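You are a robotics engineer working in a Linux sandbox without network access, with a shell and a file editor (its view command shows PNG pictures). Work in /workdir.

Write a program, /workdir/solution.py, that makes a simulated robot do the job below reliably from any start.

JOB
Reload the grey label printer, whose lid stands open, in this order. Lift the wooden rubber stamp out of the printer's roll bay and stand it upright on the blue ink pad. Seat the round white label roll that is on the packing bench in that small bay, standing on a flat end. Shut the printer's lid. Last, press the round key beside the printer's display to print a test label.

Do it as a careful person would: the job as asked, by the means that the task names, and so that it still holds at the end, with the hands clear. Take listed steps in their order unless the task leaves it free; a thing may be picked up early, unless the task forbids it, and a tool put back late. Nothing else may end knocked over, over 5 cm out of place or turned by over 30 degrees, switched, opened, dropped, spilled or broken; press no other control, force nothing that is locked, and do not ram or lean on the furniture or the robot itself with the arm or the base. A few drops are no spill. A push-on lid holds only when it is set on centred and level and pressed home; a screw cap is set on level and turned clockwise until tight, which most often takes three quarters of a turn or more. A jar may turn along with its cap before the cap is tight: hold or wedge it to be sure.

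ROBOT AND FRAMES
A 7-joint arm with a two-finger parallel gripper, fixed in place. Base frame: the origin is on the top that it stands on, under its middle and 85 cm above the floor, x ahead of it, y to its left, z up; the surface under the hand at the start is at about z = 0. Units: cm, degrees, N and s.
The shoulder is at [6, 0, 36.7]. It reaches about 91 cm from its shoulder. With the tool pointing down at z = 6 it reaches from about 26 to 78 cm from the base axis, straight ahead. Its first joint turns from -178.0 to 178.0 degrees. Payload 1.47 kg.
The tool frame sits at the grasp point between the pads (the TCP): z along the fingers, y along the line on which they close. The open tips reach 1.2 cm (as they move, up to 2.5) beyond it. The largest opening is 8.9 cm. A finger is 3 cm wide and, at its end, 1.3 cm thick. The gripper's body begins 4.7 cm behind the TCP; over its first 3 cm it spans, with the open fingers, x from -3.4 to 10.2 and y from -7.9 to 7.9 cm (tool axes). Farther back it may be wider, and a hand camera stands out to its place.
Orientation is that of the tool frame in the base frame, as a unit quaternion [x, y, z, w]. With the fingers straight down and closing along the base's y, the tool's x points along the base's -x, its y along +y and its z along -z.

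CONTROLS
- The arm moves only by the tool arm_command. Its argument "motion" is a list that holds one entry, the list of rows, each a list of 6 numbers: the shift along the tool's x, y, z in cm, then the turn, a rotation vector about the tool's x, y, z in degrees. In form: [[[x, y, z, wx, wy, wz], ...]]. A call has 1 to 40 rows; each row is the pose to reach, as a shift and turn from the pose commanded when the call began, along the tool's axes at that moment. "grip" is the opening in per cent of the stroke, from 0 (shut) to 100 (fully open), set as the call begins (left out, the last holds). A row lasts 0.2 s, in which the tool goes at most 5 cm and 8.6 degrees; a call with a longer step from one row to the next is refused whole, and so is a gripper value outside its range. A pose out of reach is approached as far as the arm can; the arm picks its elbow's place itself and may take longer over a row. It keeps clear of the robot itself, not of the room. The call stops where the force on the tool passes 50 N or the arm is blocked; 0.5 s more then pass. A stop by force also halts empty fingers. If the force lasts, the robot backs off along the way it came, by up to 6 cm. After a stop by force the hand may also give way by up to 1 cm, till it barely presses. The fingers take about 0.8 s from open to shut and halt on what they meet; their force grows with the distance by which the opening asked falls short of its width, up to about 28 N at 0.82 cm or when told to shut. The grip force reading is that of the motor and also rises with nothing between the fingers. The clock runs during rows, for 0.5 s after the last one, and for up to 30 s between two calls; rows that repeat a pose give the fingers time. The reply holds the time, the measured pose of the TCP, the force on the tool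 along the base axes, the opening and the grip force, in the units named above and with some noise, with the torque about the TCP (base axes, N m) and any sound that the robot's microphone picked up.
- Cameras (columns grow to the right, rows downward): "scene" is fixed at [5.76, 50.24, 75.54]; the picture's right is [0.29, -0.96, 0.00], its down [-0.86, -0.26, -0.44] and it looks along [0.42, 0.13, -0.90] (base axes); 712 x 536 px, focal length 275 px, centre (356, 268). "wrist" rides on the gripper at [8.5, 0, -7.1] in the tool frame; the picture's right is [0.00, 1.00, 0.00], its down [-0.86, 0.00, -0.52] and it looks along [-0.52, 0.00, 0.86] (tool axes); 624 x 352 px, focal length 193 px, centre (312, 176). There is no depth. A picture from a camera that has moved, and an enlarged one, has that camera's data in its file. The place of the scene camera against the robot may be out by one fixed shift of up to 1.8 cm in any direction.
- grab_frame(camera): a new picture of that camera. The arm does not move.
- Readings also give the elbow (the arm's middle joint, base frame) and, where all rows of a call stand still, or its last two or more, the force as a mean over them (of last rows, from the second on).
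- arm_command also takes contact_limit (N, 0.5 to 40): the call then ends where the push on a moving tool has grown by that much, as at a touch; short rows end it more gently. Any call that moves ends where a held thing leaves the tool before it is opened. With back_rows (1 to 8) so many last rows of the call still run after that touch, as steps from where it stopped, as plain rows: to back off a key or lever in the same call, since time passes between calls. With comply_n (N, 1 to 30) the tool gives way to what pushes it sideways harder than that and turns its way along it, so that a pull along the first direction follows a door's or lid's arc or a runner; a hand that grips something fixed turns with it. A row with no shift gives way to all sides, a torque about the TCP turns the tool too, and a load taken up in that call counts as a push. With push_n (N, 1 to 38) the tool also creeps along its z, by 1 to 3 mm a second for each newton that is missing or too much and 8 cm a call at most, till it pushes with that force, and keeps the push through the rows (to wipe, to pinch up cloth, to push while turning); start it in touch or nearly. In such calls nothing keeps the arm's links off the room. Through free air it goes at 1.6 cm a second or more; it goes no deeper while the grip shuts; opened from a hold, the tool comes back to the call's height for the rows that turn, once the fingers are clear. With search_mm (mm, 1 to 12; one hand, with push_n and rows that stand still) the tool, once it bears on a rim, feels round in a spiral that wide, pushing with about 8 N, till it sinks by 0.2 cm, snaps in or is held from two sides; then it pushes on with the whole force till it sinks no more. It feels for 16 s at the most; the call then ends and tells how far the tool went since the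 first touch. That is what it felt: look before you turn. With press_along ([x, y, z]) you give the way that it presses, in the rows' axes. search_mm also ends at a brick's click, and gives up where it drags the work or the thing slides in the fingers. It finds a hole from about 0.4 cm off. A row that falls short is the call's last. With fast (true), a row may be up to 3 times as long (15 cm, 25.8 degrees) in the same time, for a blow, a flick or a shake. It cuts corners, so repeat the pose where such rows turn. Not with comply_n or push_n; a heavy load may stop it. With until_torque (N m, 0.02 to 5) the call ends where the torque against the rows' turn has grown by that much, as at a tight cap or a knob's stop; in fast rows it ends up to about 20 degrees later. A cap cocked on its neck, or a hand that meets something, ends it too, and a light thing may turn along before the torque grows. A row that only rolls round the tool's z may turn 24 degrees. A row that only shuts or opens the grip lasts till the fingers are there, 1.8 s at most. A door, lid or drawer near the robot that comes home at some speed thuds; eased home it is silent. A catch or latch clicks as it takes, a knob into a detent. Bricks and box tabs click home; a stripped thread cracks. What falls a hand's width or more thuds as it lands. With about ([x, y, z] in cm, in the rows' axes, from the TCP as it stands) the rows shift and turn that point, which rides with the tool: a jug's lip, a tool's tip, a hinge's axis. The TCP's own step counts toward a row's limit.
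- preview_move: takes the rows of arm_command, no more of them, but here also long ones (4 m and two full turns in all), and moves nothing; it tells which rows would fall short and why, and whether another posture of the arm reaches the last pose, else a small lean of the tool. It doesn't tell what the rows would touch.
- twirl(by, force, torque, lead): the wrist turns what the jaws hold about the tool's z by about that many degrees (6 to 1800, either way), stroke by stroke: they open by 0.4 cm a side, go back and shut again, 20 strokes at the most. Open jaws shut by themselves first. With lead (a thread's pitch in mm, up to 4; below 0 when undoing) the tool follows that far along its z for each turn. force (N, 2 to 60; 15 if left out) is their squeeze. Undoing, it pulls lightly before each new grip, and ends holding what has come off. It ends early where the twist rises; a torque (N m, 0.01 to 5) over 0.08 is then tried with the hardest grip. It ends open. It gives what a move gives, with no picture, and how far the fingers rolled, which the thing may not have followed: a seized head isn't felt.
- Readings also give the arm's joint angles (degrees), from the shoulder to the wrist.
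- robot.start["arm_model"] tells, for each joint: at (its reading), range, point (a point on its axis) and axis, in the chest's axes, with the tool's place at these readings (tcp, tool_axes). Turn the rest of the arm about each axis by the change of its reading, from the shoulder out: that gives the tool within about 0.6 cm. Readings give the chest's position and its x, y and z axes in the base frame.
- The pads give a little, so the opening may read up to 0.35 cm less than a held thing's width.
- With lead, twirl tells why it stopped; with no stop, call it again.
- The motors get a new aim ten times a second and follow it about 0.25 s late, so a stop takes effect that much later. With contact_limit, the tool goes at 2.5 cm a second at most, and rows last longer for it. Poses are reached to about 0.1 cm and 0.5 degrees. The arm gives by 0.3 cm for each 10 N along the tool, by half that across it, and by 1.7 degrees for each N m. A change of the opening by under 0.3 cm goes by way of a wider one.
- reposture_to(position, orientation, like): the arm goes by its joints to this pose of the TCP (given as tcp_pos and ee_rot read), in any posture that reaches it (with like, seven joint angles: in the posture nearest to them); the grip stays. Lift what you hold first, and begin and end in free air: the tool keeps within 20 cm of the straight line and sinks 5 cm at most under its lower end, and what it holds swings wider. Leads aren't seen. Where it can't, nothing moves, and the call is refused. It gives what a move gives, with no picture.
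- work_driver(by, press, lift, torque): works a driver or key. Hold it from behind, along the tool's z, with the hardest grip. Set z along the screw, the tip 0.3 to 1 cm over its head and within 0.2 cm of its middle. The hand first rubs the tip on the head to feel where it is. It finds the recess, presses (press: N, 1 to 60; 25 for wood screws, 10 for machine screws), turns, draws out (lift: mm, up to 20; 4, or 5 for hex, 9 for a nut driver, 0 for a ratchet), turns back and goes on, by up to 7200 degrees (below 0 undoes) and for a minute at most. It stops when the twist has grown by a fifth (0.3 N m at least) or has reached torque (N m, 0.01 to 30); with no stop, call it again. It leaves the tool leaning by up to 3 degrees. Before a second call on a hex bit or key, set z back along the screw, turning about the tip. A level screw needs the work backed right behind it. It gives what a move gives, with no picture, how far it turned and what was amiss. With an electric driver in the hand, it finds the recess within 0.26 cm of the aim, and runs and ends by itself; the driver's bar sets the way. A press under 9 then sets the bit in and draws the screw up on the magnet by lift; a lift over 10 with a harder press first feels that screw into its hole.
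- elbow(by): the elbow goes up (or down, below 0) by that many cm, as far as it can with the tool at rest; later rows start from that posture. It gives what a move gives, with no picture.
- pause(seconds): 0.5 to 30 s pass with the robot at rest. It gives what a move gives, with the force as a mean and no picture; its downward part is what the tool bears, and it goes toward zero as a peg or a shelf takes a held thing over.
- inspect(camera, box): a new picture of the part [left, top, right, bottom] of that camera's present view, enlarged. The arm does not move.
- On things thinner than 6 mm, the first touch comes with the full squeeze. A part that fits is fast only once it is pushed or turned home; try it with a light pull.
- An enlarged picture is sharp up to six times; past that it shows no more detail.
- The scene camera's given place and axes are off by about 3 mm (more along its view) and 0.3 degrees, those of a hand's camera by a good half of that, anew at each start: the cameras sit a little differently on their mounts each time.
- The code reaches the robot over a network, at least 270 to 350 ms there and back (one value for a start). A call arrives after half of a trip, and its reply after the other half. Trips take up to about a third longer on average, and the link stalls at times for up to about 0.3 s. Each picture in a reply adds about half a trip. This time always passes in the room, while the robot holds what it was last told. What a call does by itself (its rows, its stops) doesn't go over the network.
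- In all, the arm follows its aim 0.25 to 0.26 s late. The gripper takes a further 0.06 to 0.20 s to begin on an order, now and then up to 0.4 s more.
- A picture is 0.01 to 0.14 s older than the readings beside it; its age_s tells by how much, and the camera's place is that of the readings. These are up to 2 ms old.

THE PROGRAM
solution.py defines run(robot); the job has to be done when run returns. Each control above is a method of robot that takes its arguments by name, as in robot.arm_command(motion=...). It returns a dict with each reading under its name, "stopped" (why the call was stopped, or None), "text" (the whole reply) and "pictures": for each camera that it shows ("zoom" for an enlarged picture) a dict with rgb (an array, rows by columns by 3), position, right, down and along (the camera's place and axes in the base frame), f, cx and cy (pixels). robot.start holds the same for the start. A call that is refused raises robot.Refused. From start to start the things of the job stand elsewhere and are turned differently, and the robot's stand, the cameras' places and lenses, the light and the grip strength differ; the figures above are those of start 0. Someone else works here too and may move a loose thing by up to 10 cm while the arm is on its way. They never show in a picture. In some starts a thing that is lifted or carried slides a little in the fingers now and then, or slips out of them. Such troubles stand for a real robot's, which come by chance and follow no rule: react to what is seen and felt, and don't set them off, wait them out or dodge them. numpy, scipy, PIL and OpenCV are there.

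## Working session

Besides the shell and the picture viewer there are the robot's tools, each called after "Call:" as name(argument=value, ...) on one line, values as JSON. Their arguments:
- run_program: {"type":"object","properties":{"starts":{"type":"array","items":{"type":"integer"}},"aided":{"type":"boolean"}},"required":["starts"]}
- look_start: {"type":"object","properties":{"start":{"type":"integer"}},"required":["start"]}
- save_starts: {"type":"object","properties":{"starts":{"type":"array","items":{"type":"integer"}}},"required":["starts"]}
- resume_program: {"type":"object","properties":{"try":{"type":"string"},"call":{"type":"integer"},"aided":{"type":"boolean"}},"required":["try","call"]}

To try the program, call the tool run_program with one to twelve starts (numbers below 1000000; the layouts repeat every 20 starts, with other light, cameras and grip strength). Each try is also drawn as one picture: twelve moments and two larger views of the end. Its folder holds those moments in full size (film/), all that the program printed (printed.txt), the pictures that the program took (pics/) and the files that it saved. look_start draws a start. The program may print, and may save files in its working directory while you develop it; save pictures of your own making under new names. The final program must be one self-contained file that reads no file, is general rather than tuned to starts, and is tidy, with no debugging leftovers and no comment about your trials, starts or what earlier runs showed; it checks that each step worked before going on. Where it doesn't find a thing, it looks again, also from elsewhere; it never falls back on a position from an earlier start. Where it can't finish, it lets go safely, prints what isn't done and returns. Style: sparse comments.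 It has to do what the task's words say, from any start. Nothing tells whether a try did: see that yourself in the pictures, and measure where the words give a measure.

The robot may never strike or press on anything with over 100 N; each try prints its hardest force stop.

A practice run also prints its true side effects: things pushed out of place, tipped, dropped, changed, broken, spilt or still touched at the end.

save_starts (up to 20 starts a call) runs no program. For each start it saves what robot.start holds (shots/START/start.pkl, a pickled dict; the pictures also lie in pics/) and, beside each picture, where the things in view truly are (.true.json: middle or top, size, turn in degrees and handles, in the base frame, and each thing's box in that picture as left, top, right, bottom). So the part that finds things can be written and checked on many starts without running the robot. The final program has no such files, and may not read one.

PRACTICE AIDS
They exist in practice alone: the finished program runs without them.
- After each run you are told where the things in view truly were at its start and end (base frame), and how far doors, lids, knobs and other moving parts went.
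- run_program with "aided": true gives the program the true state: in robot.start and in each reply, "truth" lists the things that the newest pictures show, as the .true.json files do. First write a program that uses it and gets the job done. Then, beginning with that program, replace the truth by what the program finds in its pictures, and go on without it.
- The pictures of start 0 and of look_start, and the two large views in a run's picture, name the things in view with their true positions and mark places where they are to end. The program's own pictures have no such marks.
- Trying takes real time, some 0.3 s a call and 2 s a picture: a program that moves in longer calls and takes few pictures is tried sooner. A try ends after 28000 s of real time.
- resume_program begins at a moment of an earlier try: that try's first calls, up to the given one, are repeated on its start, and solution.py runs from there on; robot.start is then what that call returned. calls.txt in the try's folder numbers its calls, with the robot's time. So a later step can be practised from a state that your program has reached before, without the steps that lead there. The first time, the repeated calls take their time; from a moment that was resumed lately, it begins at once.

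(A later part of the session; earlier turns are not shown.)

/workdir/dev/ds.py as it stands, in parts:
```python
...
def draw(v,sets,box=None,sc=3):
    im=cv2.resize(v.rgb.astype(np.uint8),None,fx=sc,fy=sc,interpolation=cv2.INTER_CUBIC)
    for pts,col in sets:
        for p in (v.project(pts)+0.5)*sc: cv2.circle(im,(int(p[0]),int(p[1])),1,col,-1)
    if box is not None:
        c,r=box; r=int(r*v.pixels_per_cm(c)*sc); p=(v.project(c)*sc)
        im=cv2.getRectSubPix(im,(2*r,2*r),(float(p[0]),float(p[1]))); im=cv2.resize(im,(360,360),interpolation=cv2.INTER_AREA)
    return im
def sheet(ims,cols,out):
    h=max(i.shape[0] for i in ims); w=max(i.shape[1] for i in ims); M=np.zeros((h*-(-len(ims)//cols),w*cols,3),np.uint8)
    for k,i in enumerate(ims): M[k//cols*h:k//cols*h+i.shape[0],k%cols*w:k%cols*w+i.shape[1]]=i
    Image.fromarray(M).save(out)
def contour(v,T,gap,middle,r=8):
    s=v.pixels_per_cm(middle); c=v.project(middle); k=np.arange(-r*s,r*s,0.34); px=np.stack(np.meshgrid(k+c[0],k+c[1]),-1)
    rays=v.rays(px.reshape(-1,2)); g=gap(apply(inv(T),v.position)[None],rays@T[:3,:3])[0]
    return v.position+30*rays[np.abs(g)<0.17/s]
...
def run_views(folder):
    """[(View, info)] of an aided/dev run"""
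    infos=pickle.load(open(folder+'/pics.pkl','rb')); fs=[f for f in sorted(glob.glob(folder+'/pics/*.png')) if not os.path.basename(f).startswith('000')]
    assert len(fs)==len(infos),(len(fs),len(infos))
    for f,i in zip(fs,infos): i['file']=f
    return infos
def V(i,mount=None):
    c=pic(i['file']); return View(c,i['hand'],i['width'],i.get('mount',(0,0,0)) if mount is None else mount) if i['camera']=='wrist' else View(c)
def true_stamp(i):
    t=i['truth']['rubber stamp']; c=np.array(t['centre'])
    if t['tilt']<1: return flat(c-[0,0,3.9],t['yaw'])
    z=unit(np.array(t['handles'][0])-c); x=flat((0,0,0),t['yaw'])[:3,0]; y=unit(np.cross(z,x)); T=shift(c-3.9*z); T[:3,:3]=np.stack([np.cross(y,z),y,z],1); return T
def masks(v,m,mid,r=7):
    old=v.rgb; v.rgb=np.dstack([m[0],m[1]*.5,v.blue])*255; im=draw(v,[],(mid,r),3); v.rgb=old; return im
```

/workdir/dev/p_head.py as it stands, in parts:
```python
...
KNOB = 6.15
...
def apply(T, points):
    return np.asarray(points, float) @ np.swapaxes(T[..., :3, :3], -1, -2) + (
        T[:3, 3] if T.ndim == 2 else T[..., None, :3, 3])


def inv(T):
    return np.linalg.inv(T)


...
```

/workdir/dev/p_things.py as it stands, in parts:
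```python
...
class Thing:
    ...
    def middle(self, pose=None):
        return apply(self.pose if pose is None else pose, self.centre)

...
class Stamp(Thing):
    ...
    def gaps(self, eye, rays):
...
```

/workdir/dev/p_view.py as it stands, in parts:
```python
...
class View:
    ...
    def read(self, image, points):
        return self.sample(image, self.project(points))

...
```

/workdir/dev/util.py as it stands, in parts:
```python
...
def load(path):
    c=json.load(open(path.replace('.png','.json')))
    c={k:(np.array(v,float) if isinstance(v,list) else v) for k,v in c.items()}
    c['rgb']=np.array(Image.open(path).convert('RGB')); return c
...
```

```bash
cd /workdir/runs; cat 009_start0/dev.log; echo; cat 009_start19/dev.log
```

```text
  11.8 find_printer [10.14 60.59 -0.16] yaw 44.9 key err [-0.02 -0.17 -0.16] (2.2s)
  20.5 locate ink pad at [ 27.8 -31.5   1.4] slant 0 err [ 0.11  0.1  -0.16] true tilt None dyaw -0 q0.95 (1.2s)
  33.7 locate stamp at [0.1 0.1 4.6] slant 0 err [ 0.12  0.03 -0.04] true tilt 0 dyaw -1 q0.98 (6.0s)
  33.7 check_printer [10.14 60.59 -0.16] yaw 44.9 key err [-0.02 -0.17 -0.16] (0.1s)
  33.7 choose_grasp [0.  0.1 7.8] h49 t15 l0 j-8 s17.2 rest None (0.4s)
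  44.2 track stamp moved 0.18 at [-0.  -0.   4.6] slant 0 err [ 0.13 -0.16 -0.04] true tilt 0 dyaw 3 q0.99 (0.3s)
  44.2 track ink pad moved 0.57 at [ 27.6 -32.    1.4] slant 0 err [ 0.34 -0.42 -0.16] true tilt None dyaw -2 q0.99 (0.1s)
  44.2 track roll moved None at [  3.8 -44.1   3. ] slant 0 err [-0.11 -0.08 -0.37] true tilt 0 q0.15 (0.4s)
  53.7 track stamp moved 0.21 at [-0.   0.2  4.6] slant 0 err [ 0.01  0.02 -0.04] true tilt 0 dyaw -0 q0.94 (0.2s)
  57.4 pick_up w3.13 (1.4s)
  57.4 choose_placement [ 27.5 -31.4   7.8] h-20 t15 l0 j28 s3.9 rest False (0.0s)
  65.1 measure_hold True at [ 27.7 -31.5  12.8] slant 4 err [ 0.06 -0.04  0.  ] true tilt 1 dyaw -2 w3.13 (0.1s)
  65.1 track roll moved None at [  3.8 -44.1   3. ] slant 0 err [-0.11 -0.08 -0.37] true tilt 0 q0.23 (0.3s)
  65.1 track ink pad moved 0.08 at [ 27.8 -31.5   1.4] slant 0 err [ 0.18  0.13 -0.16] true tilt None dyaw -1 q0.98 (0.1s)
  65.1 choose_placement [ 27.5 -31.3   7.8] h-19 t19 l1 j27 s5.1 rest False (0.0s)
  71.9 measure_hold True at [ 27.5 -31.3   4.6] slant 2 err [-0.19 -0.13 -0.4 ] true tilt 3 dyaw -2 w3.13 (0.1s)
  78.0 put_down  (0.8s)
  84.4 locate stamp at [ 27.8 -31.3   4.3] slant 0 err [ 0.01 -0.05 -0.56] true tilt 0 dyaw 1 q0.89 (3.0s)
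  84.4 track ink pad moved 0.19 at [ 27.7 -31.4   1.4] slant 0 err [ 0.01  0.08 -0.16] true tilt None dyaw -1 q0.92 (0.1s)
  95.5 locate roll at [  4.  -44.2   3.3] slant 0 err [ 0.09 -0.01 -0.05] true tilt 0 q0.53 (1.0s)
  95.5 choose_grasp [  4.  -44.2   5.6] h-9 t-0 l0 j4 s22.1 rest None (0.4s)
 102.3 track roll moved 0.04 at [  4.  -44.2   3.3] slant 0 err [ 0.06 -0.04 -0.05] true tilt 0 q0.53 (0.1s)
 102.3 track ink pad moved None at [ 27.7 -31.4   1.4] slant 0 err [ 0.01  0.08 -0.16] true tilt None dyaw -1 q0.00 (0.0s)
 102.3 track stamp moved None at [ 27.8 -31.3   4.3] slant 0 err [ 0.01 -0.05 -0.56] true tilt 0 dyaw 1 q0.00 (0.2s)
 111.0 track roll moved 0.05 at [  4.  -44.2   3.3] slant 0 err [ 0.06  0.01 -0.05] true tilt 0 q0.47 (0.2s)
 115.0 pick_up w8.36 (0.9s)
 115.0 choose_placement [-0.1  0.1  6.8] h-51 t-0 l0 j92 s11.5 rest False (0.0s)
 122.4 measure_hold True at [ 0.  -0.1 15.4] slant 1 err [0.15 0.02 0.04] true tilt 0 w8.28 (0.1s)
 122.4 check_printer [10.14 60.59 -0.16] yaw 44.9 key err [-0.02 -0.17 -0.16] (0.0s)
 122.4 choose_placement [-0.1  0.2  6.8] h-52 t0 l0 j93 s11.5 rest False (0.0s)
 131.3 measure_hold True at [0.1 0.2 4.6] slant 0 err [ 0.09 -0.07  0.02] true tilt 0 w8.28 (0.1s)
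 137.1 put_down  (0.4s)
 144.4 locate roll at [0.2 0.2 4.6] slant 0 err [ 0.13 -0.03  0.07] true tilt 0 q0.57 (1.2s)
 144.4 check_printer [10.14 60.59 -0.16] yaw 44.9 key err [-0.02 -0.17 -0.16] (0.0s)
 147.2 check_printer [10.14 60.59 -0.16] yaw 44.9 key err [-0.02 -0.17 -0.16] (0.0s)
 161.1   EVENT 163.8 click  [-0.1 -1.4 20.3] w 0.01
 169.0 check_printer [10.14 60.59 -0.16] yaw 44.9 key err [-0.02 -0.17 -0.16] (0.0s)
 180.9 press 0.40327084616665054 (0.0s)
 180.9 shut_lid True (0.9s)
 183.9 check_printer [10.14 60.59 -0.16] yaw 44.9 key err [-0.02 -0.17 -0.16] (0.4s)
 189.6   EVENT 193.4 click stopped in row 15: the force on the tool changed by as much as was asked; the commanded pose now lies on the r [  4.4 -11.5  12.7] w 0.01
 196.3 press 0.023270846166653314 (0.0s)
 198.9 press_key True (0.6s)
 198.9 END

  15.6 find_printer [ 6.67 64.17 -0.01] yaw 44.8 key err [ 0.04 -0.14 -0.01] (3.2s)
  24.9 locate ink pad at [ 36.2 -34.9   1.4] slant 0 err [ 0.12 -0.18 -0.01] true tilt None dyaw 1 q0.96 (1.0s)
  36.4 locate stamp at [-0.   0.   4.6] slant 0 err [ 0.13 -0.05  0.12] true tilt 0 dyaw -1 q0.99 (4.7s)
  36.4 check_printer [ 6.67 64.17 -0.01] yaw 44.8 key err [ 0.04 -0.14 -0.01] (0.1s)
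  36.4 choose_grasp [ 0.5 -0.3  8.5] h150 t30 l-0 j-111 s3.4 rest None (2.8s)
  51.2 track stamp moved 0.16 at [-0.   0.2  4.6] slant 0 err [0.02 0.07 0.12] true tilt 0 dyaw 0 q0.99 (0.2s)
  51.2 track ink pad moved None at [ 36.2 -34.9   1.4] slant 0 err [ 0.12 -0.18 -0.01] true tilt None dyaw 1 q0.00 (0.0s)
  58.0 track stamp moved 0.04 at [-0.   0.1  4.6] slant 0 err [0.04 0.04 0.12] true tilt 0 dyaw -2 q0.97 (0.2s)
  61.9 pick_up w3.11 (3.6s)
  61.9 choose_placement [ 35.6 -34.9   8.6] h1 t30 l0 j7 s1.0 rest False (0.0s)
  71.0 measure_hold True at [ 36.  -34.6  12.1] slant 5 err [-0.08  0.02 -0.51] true tilt 5 dyaw -1 w3.06 (0.1s)
  71.0 track ink pad moved 0.33 at [ 36.5 -35.    1.4] slant 0 err [ 0.4  -0.01 -0.01] true tilt None dyaw 2 q0.98 (0.1s)
  71.0 choose_placement [ 36.  -34.9   9.2] h3 t32 l-5 j5 s0.9 rest False (0.0s)
  79.2 measure_hold True at [ 36.2 -35.1   3.3] slant 6 err [-0.14 -0.37 -1.47] true tilt 3 dyaw -2 w3.06 (0.1s)
  79.2 !! put_down Trouble the stamp did not come down where it should
  84.6 choose_placement [  6.2 -33.6   8.7] h19 t25 l-7 j-6 s18.6 rest True (0.1s)
  87.9 measure_hold False at [  6.1 -33.8  11.2] slant 0 err [-4.28  8.12 10.2 ] true tilt 90 dyaw -45 w0.0 (0.1s)
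  87.9 track ink pad moved None at [ 36.5 -35.    1.4] slant 0 err [ 0.4  -0.01 -0.01] true tilt None dyaw 2 q0.00 (0.0s)
  87.9 choose_placement [  6.2 -33.6   8.7] h19 t25 l-7 j-6 s18.6 rest True (0.0s)
  87.9   EVENT 90.2 None stopped in row 1: the held thing left the tool; the commanded pose is now the measured one [  6.3 -33.4  16.5] w 0.0
  90.2 !! put_down Trouble the move was stopped: stopped in row 1: the held thing left the tool; the commanded pose is now the measured one
 136.7 locate stamp at [  4.3 -42.6   1.2] slant 90 err [ 0.22  0.12 -0.38] true tilt 89 dyaw -1 q0.87 (13.4s)
 136.7 !! choose_grasp Trouble no hold on the stamp can be reached
 136.7 !! pick_up Trouble no hold on the stamp can be reached
 151.8 locate stamp at [  4.2 -42.6   1.4] slant 90 err [ 0.15  0.09 -0.17] true tilt 89 dyaw -0 q0.88 (1.9s)
 151.8 choose_grasp [  1.4 -42.6   2.6] h-1 t-0 l0 j4 s23.1 rest [  6.3 -31.1   1.6] (2.2s)
 162.3 track stamp moved 0.4 at [  3.8 -42.6   1.4] slant 90 err [-0.1  -0.22 -0.17] true tilt 89 dyaw 0 q0.85 (0.3s)
 162.3 track ink pad moved None at [ 36.5 -35.    1.4] slant 0 err [ 0.4  -0.01 -0.01] true tilt None dyaw 2 q0.00 (0.1s)
 162.3 track roll moved None at [ 11.7 -44.5   3.2] slant 0 err [ 0.1  -0.08 -0.01] true tilt 0 q0.23 (0.4s)
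 169.1 track stamp moved 0.21 at [  4.  -42.7   1.4] slant 90 err [ 0.08 -0.13 -0.17] true tilt 89 dyaw -1 q0.91 (0.1s)
 172.9 pick_up w3.11 (3.1s)
 172.9 choose_placement [ -0.1 -31.    2.8] h0 t0 l-0 j17 s23.7 rest True (0.0s)
 175.4 measure_hold True at [  2.1 -31.1   9.2] slant 89 err [-0.52 -0.67 -0.48] true tilt 89 dyaw -0 w3.11 (0.2s)
 175.4 track roll moved None at [ 11.7 -44.5   3.2] slant 0 err [ 0.1  -0.08 -0.01] true tilt 0 q0.07 (0.4s)
 175.4 track ink pad moved None at [ 36.5 -35.    1.4] slant 0 err [ 0.4  -0.01 -0.01] true tilt None dyaw 2 q0.81 (0.2s)
 175.4 choose_placement [  0.7 -30.8   3.1] h-1 t-1 l-0 j18 s22.5 rest True (0.0s)
 182.8 measure_hold False at [  3.  -31.    1.1] slant 90 err [-0.58 -0.68 -0.5 ] true tilt 89 dyaw -0 w3.11 (0.3s)
 188.0 put_down  (1.1s)
 194.9 locate stamp at [  4.2 -31.    1.5] slant 90 err [ 0.25  0.14 -0.11] true tilt 89 dyaw -0 q0.86 (3.0s)
 194.9 choose_grasp [  0.7 -30.9   2.8] h-1 t62 l0 j23 s4.6 rest [ -6. -37.   0.] (2.3s)
 205.0 track stamp moved 0.06 at [  4.2 -31.    1.5] slant 90 err [ 0.21  0.1  -0.11] true tilt 89 dyaw -0 q0.91 (0.3s)
 205.0 track ink pad moved 0.23 at [ 36.4 -34.8   1.4] slant 0 err [ 0.17  0.02 -0.01] true tilt None dyaw 0 q0.98 (0.2s)
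 205.0 track roll moved 0.03 at [ 11.7 -44.5   3.2] slant 0 err [ 0.09 -0.05 -0.01] true tilt 0 q0.43 (0.1s)
 211.5 track stamp moved 0.03 at [  4.2 -31.    1.5] slant 90 err [ 0.19  0.12 -0.11] true tilt 89 dyaw -0 q0.96 (0.2s)
 215.1 pick_up w3.12 (3.1s)
 215.1 choose_placement [ -4.8 -37.3   6.8] h-15 t-28 l0 j22 s19.3 rest True (0.0s)
 216.8 !! put_down Trouble the arm fell short of a pose
 218.7   EVENT 219.7 None stopped in row 1: the held thing left the tool; the commanded pose is now the measured one [  0.7 -31.   12.5] w 0.01
 226.2   PREVIEW row 18, 19, 20, 21, 22, 23, 24 (row 18: joint 6, 7 at its end (1 is at the shoulder); short by 0.3 cm and 6.0 degrees; another posture of the arm reaches the last pose)
 226.2   PREVIEW row 18, 19, 20 (row 18: joint 6, 7 at its end (1 is at the shoulder); short by 0.3 cm and 3.0 degrees; another posture of the arm reaches the last pose)
 226.2   PREVIEW row 18, 19, 20, 21, 22, 23, 24, 25, 26, 27, 28 (row 18: joint 6, 7 at its end (1 is at the shoulder); short by 0.4 cm and 7.0 degrees; another posture of the arm reaches the last pose)
 226.2   PREVIEW row 20, 21, 22 (row 20: joint 7 at its end (1 is at the shoulder); short by 0.4 cm and 4.0 degrees; another posture of the arm reaches the last pose)
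 236.6   PREVIEW row 4, 5, 6, 7, 8, 9, 10, 11, 12, 13, 14, 15, 16, 17, 18, 19, 20, 21, 22, 23, 24, 25, 26, 27, 28 (row 4: joint 6, 7 at its end (1 is at the shoulder); short by 0.6 cm and 4.0 degrees; another posture 
 236.6   PREVIEW row 4, 5, 6, 7, 8, 9, 10, 11, 12, 13, 14, 15, 16, 17, 18, 19, 20, 21, 22, 23, 24 (row 4: joint 6, 7 at its end (1 is at the shoulder); short by 0.7 cm and 3.0 degrees; another posture of the arm reach
 236.6   PREVIEW row 6, 7, 8, 9, 10, 11, 12, 13, 14, 15, 16, 17, 18, 19, 20 (row 6: joint 6, 7 at its end (1 is at the shoulder); short by 1.1 cm and 6.0 degrees; another posture of the arm reaches the last pose)
 236.6   PREVIEW row 7, 8, 9, 10, 11, 12, 13, 14, 15 (row 7: joint 6, 7 at its end (1 is at the shoulder); short by 0.8 cm and 4.0 degrees; another posture of the arm reaches the last pose)
 236.6   PREVIEW row 4, 5, 6, 7, 8, 9, 10, 11, 12, 13, 14, 15, 16, 17, 18 (row 4: joint 6, 7 at its end (1 is at the shoulder); short by 0.9 cm and 3.0 degrees; another posture of the arm reaches the last pose)
 236.6   PREVIEW row 3, 4, 5, 6, 7, 8, 9, 10 (row 3: joint 6, 7 at its end (1 is at the shoulder); short by 1.9 cm and 4.0 degrees; another posture of the arm reaches the last pose)
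 236.6   PREVIEW row 3, 4, 5, 6, 7, 8 (row 3: joint 6 at its end (1 is at the shoulder); short by 1.7 cm and 3.0 degrees; another posture of the arm reaches the last pose)
 236.6   PREVIEW row 3, 4, 5, 6, 7 (row 3: joint 6 at its end (1 is at the shoulder); short by 1.9 cm and 3.0 degrees; another posture of the arm reaches the last pose)
 236.6   PREVIEW row 3, 4, 5, 6, 7, 8, 9 (row 3: the arm is stretched; short by 2.2 cm and 6.0 degrees; another posture of the arm reaches the last pose)
 236.6   PREVIEW row 3, 4, 5, 6, 7, 8, 9, 10 (row 3: joint 6, 7 at its end (1 is at the shoulder); short by 2.9 cm and 6.0 degrees; another posture of the arm reaches the last pose)
 236.6   PREVIEW row 7, 8, 9, 10, 11, 12, 13, 14, 15, 16, 17, 18, 19, 20, 21, 22, 23, 24, 25, 26 (row 7: joint 6, 7 at its end (1 is at the shoulder); short by 0.3 cm and 6.0 degrees; another posture of the arm reache
 236.6   PREVIEW row 8, 9, 10, 11, 12, 13, 14, 15, 16, 17, 18, 19, 20, 21, 22 (row 8: joint 6, 7 at its end (1 is at the shoulder); short by 0.7 cm and 9.0 degrees; another posture of the arm reaches the last pose)
 236.6   PREVIEW row 8, 9, 10, 11, 12, 13, 14, 15, 16, 17, 18, 19, 20, 21, 22, 23, 24 (row 8: joint 6, 7 at its end (1 is at the shoulder); short by 0.9 cm and 9.0 degrees; another posture of the arm reaches the last 
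 236.6   PREVIEW row 8, 9, 10, 11, 12, 13, 14, 15, 16, 17, 18, 19, 20 (row 8: joint 6, 7 at its end (1 is at the shoulder); short by 0.4 cm and 3.0 degrees; another posture of the arm reaches the last pose)
 236.6   PREVIEW row 8, 9, 10, 11, 12, 13, 14, 15, 16, 17, 18 (row 8: joint 6, 7 at its end (1 is at the shoulder); short by 0.5 cm and 3.0 degrees; another posture of the arm reaches the last pose)
 236.6   PREVIEW row 4, 5, 6, 7, 8, 9, 10, 11, 12, 13, 14, 15, 16, 17, 18, 19, 20, 21, 22 (row 4: joint 6, 7 at its end (1 is at the shoulder); short by 0.8 cm and 5.0 degrees; another posture of the arm reaches the l
 236.6   PREVIEW row 4, 5, 6, 7, 8, 9, 10, 11, 12, 13, 14, 15, 16, 17, 18 (row 4: joint 6, 7 at its end (1 is at the shoulder); short by 1.0 cm and 5.0 degrees; another posture of the arm reaches the last pose)
 236.6   PREVIEW row 4, 5, 6, 7, 8, 9, 10, 11, 12, 13 (row 4: joint 6, 7 at its end (1 is at the shoulder); short by 1.9 cm and 6.0 degrees; another posture of the arm reaches the last pose)
 236.6   PREVIEW row 4, 5, 6, 7, 8, 9, 10, 11, 12, 13, 14, 15 (row 4: joint 6, 7 at its end (1 is at the shoulder); short by 0.9 cm and 3.0 degrees; another posture of the arm reaches the last pose)
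 236.6   PREVIEW row 4, 5, 6, 7, 8, 9, 10 (row 4: joint 6, 7 at its end (1 is at the shoulder); short by 1.8 cm and 4.0 degrees; another posture of the arm reaches the last pose)
 236.6   PREVIEW row 4, 5, 6, 7, 8, 9, 10, 11, 12, 13 (row 4: joint 6, 7 at its end (1 is at the shoulder); short by 1.8 cm and 7.0 degrees; another posture of the arm reaches the last pose)
 236.6   PREVIEW row 5, 6, 7, 8, 9 (row 5: joint 7 at its end (1 is at the shoulder); short by 2.3 cm and 6.0 degrees; another posture of the arm reaches the last pose)
 263.3   PREVIEW row 5, 6, 7, 8, 9, 10, 11, 12, 13, 14, 15, 16, 17, 18, 19, 20, 21, 22, 23, 24, 25, 26 (row 5: joint 7 at its end (1 is at the shoulder); short by 0.3 cm and 3.0 degrees; another posture of the arm rea
 263.3   PREVIEW row 5, 6, 7, 8, 9, 10, 11, 12, 13, 14, 15, 16, 17, 18, 19, 20, 21, 22, 23, 24, 25, 26, 27, 28 (row 5: joint 7 at its end (1 is at the shoulder); short by 0.8 cm and 5.0 degrees; another posture of the
 263.3   PREVIEW row 6, 7, 8, 9, 10, 11, 12, 13, 14, 15, 16, 17, 18, 19, 20, 21, 22 (row 6: joint 7 at its end (1 is at the shoulder); short by 0.8 cm and 6.0 degrees; another posture of the arm reaches the last pose)
 263.3   PREVIEW row 5, 6, 7, 8, 9, 10, 11, 12, 13, 14, 15, 16, 17, 18, 19, 20, 21, 22, 23, 24 (row 5: joint 7 at its end (1 is at the shoulder); short by 0.4 cm and 2.0 degrees; another posture of the arm reaches the
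 263.3   PREVIEW row 7, 8, 9, 10, 11, 12, 13, 14, 15, 16, 17 (row 7: joint 7 at its end (1 is at the shoulder); short by 1.3 cm and 7.0 degrees; another posture of the arm reaches the last pose)
 263.3   PREVIEW row 4, 5, 6, 7, 8, 9, 10, 11 (row 4: joint 7 at its end (1 is at the shoulder); short by 1.6 cm and 4.0 degrees; another posture of the arm reaches the last pose)
 263.3   PREVIEW row 4, 5, 6, 7, 8, 9, 10, 11, 12, 13, 14, 15, 16, 17, 18, 19, 20 (row 4: the arm is stretched; short by 2.6 cm and 2.0 degrees; another posture of the arm reaches the last pose)
 263.3   PREVIEW row 3, 4, 5, 6, 7, 8, 9, 10, 11, 12 (row 3: the arm is stretched; short by 0.7 cm and 1.0 degrees; another posture of the arm reaches the last pose)
 263.3   PREVIEW row 7, 8, 9, 10, 11, 12, 13, 14 (row 7: the arm is stretched; short by 2.8 cm and 0.0 degrees; another posture of the arm reaches the last pose)
 263.3   PREVIEW row 3, 4, 5, 6, 7, 8, 9, 10, 11, 12, 13 (row 3: the arm is stretched; short by 1.6 cm and 3.0 degrees; another posture of the arm reaches the last pose)
 263.3 !! locate GiveUp the stamp was not found
 263.3 END
```

View /workdir/runs/009_start0/film.png

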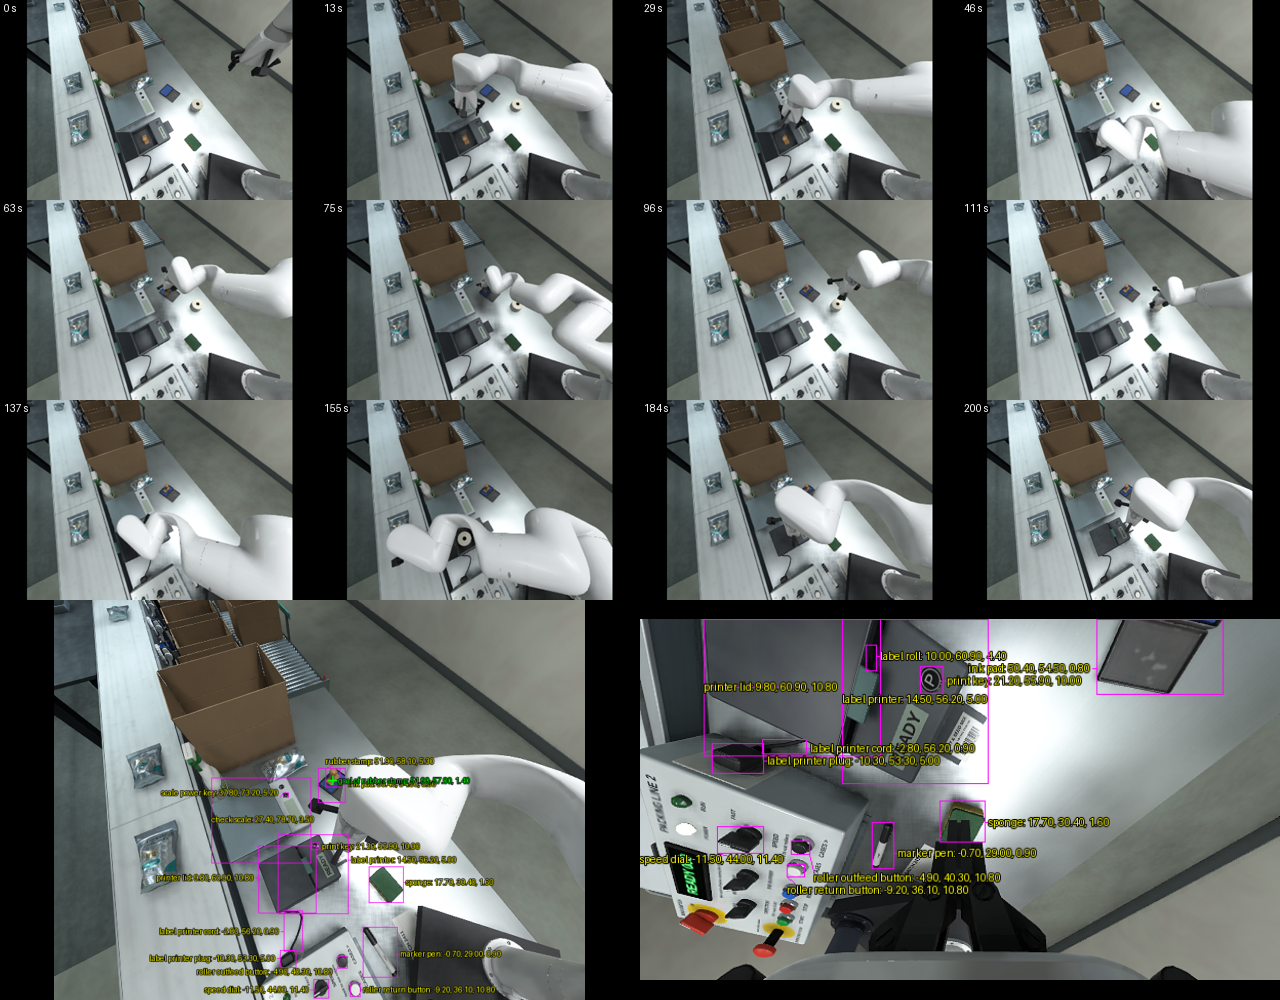

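```bash
cd /workdir/runs; python - <<'E'
import pickle,numpy as np
s=pickle.load(open('/workdir/shots/19/start.pkl','rb'))
m=s['arm_model']
for k,v in m.items(): print(k,v)
E
grep -n "" 009_start19/calls.txt | sed -n '128,142p' | cut -c1-330; ls 009_start19
```

```text
at [47.75, -30.63, -4.85, 123.09, -2.47, 87.45, -136.3]
range [[-175.0, 175.0], [-116.0, 118.0], [-175.0, 175.0], [-3.0, 181.0], [-175.0, 175.0], [-95.0, 178.0], [-175.0, 175.0]]
point [[6.0, 0.0, 0.0], [6.0, 0.0, 0.0], [-4.04, -11.05, 25.22], [-0.68, -8.02, 27.88], [24.54, 15.61, 34.09], [24.54, 15.61, 34.09], [30.04, 20.86, 24.39]]
axis [[0.0, 0.0, 1.0], [-0.7402, 0.6724, 0.0], [-0.3426, -0.3771, 0.8605], [-0.6886, 0.7239, 0.0431], [0.7225, 0.6899, -0.0444], [-0.6906, 0.7232, 0.0001], [0.0, 0.0001, -1.0]]
slides [False, False, False, False, False, False, False]
tcp [30.04, 20.86, 9.41]
tool_axes [[-1.0, 0.0003, 0.0], [0.0003, 1.0, 0.0001], [0.0, 0.0001, -1.0]]
128:128 229.7 s grab_frame
129:129 231.3 s preview_move
130:130 231.7 s preview_move
131:131 232.0 s preview_move
132:132 232.4 s preview_move
133:133 232.7 s preview_move
134:134 236.6 s arm_command
135:135 237.0 s grab_frame
136:136 238.2 s grab_frame
137:137 239.8 s preview_move
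138:138 240.2 s preview_move
139:139 240.6 s preview_move
140:140 240.9 s preview_move
141:141 241.3 s preview_move
142:142 241.7 s grab_frame
calls.txt
dev.log
film
film.png
pics
pics.pkl
printed.txt
solution.py
```

```bash
cd /workdir; cat > /tmp/a.py <<'E'
exec(open('/workdir/dev/ds.py').read())
ims=[]
for run in ('runs/009_start19','runs/009_start0'):
    I=run_views(run); st=Stamp()
    for i in I:
        if i['camera']=='wrist' and (i['held']=='stamp' or (run.endswith('t0') and 78<i['clock']<85)) and i['width']>1:
            v=V(i); T=true_stamp(i); mid=st.middle(T)
            ims.append(draw(v,[(contour(v,T,lambda e,r:st.gaps(e,r)[0],mid),(0,255,0))],(mid,6.5)))
            ims.append(masks(v,(v.orange,v.free),mid,6.5))
            if i['held']:
                H=inv(i['hand'])@T; print(run,i['clock'],'knob in tool',apply(H,(0,0,KNOB)),'axis',H[:3,2],'up in tool',i['hand'][2,:3])
sheet(ims[:16],4,'/tmp/a.png')
E
python /tmp/a.py
```

```text
runs/009_start19 71.0 knob in tool [-0.17 -0.04  1.19] axis [ 0.5   0.07 -0.86] up in tool [ 0.5   0.   -0.86]
runs/009_start19 79.2 knob in tool [-0.21  0.05  1.22] axis [ 0.49  0.11 -0.86] up in tool [ 0.52  0.08 -0.85]
runs/009_start19 175.4 knob in tool [0.29 0.04 1.01] axis [-1.  0. -0.] up in tool [ 0.  0. -1.]
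runs/009_start19 182.8 knob in tool [0.33 0.03 1.02] axis [-1.   -0.01  0.02] up in tool [-0.02 -0.   -1.  ]
runs/009_start0 65.1 knob in tool [ 0.1  -0.01  0.28] axis [ 0.27 -0.01 -0.96] up in tool [ 0.27 -0.01 -0.96]
runs/009_start0 71.9 knob in tool [ 0.16 -0.04  0.27] axis [ 0.28 -0.03 -0.96] up in tool [ 0.32 -0.01 -0.95]
```

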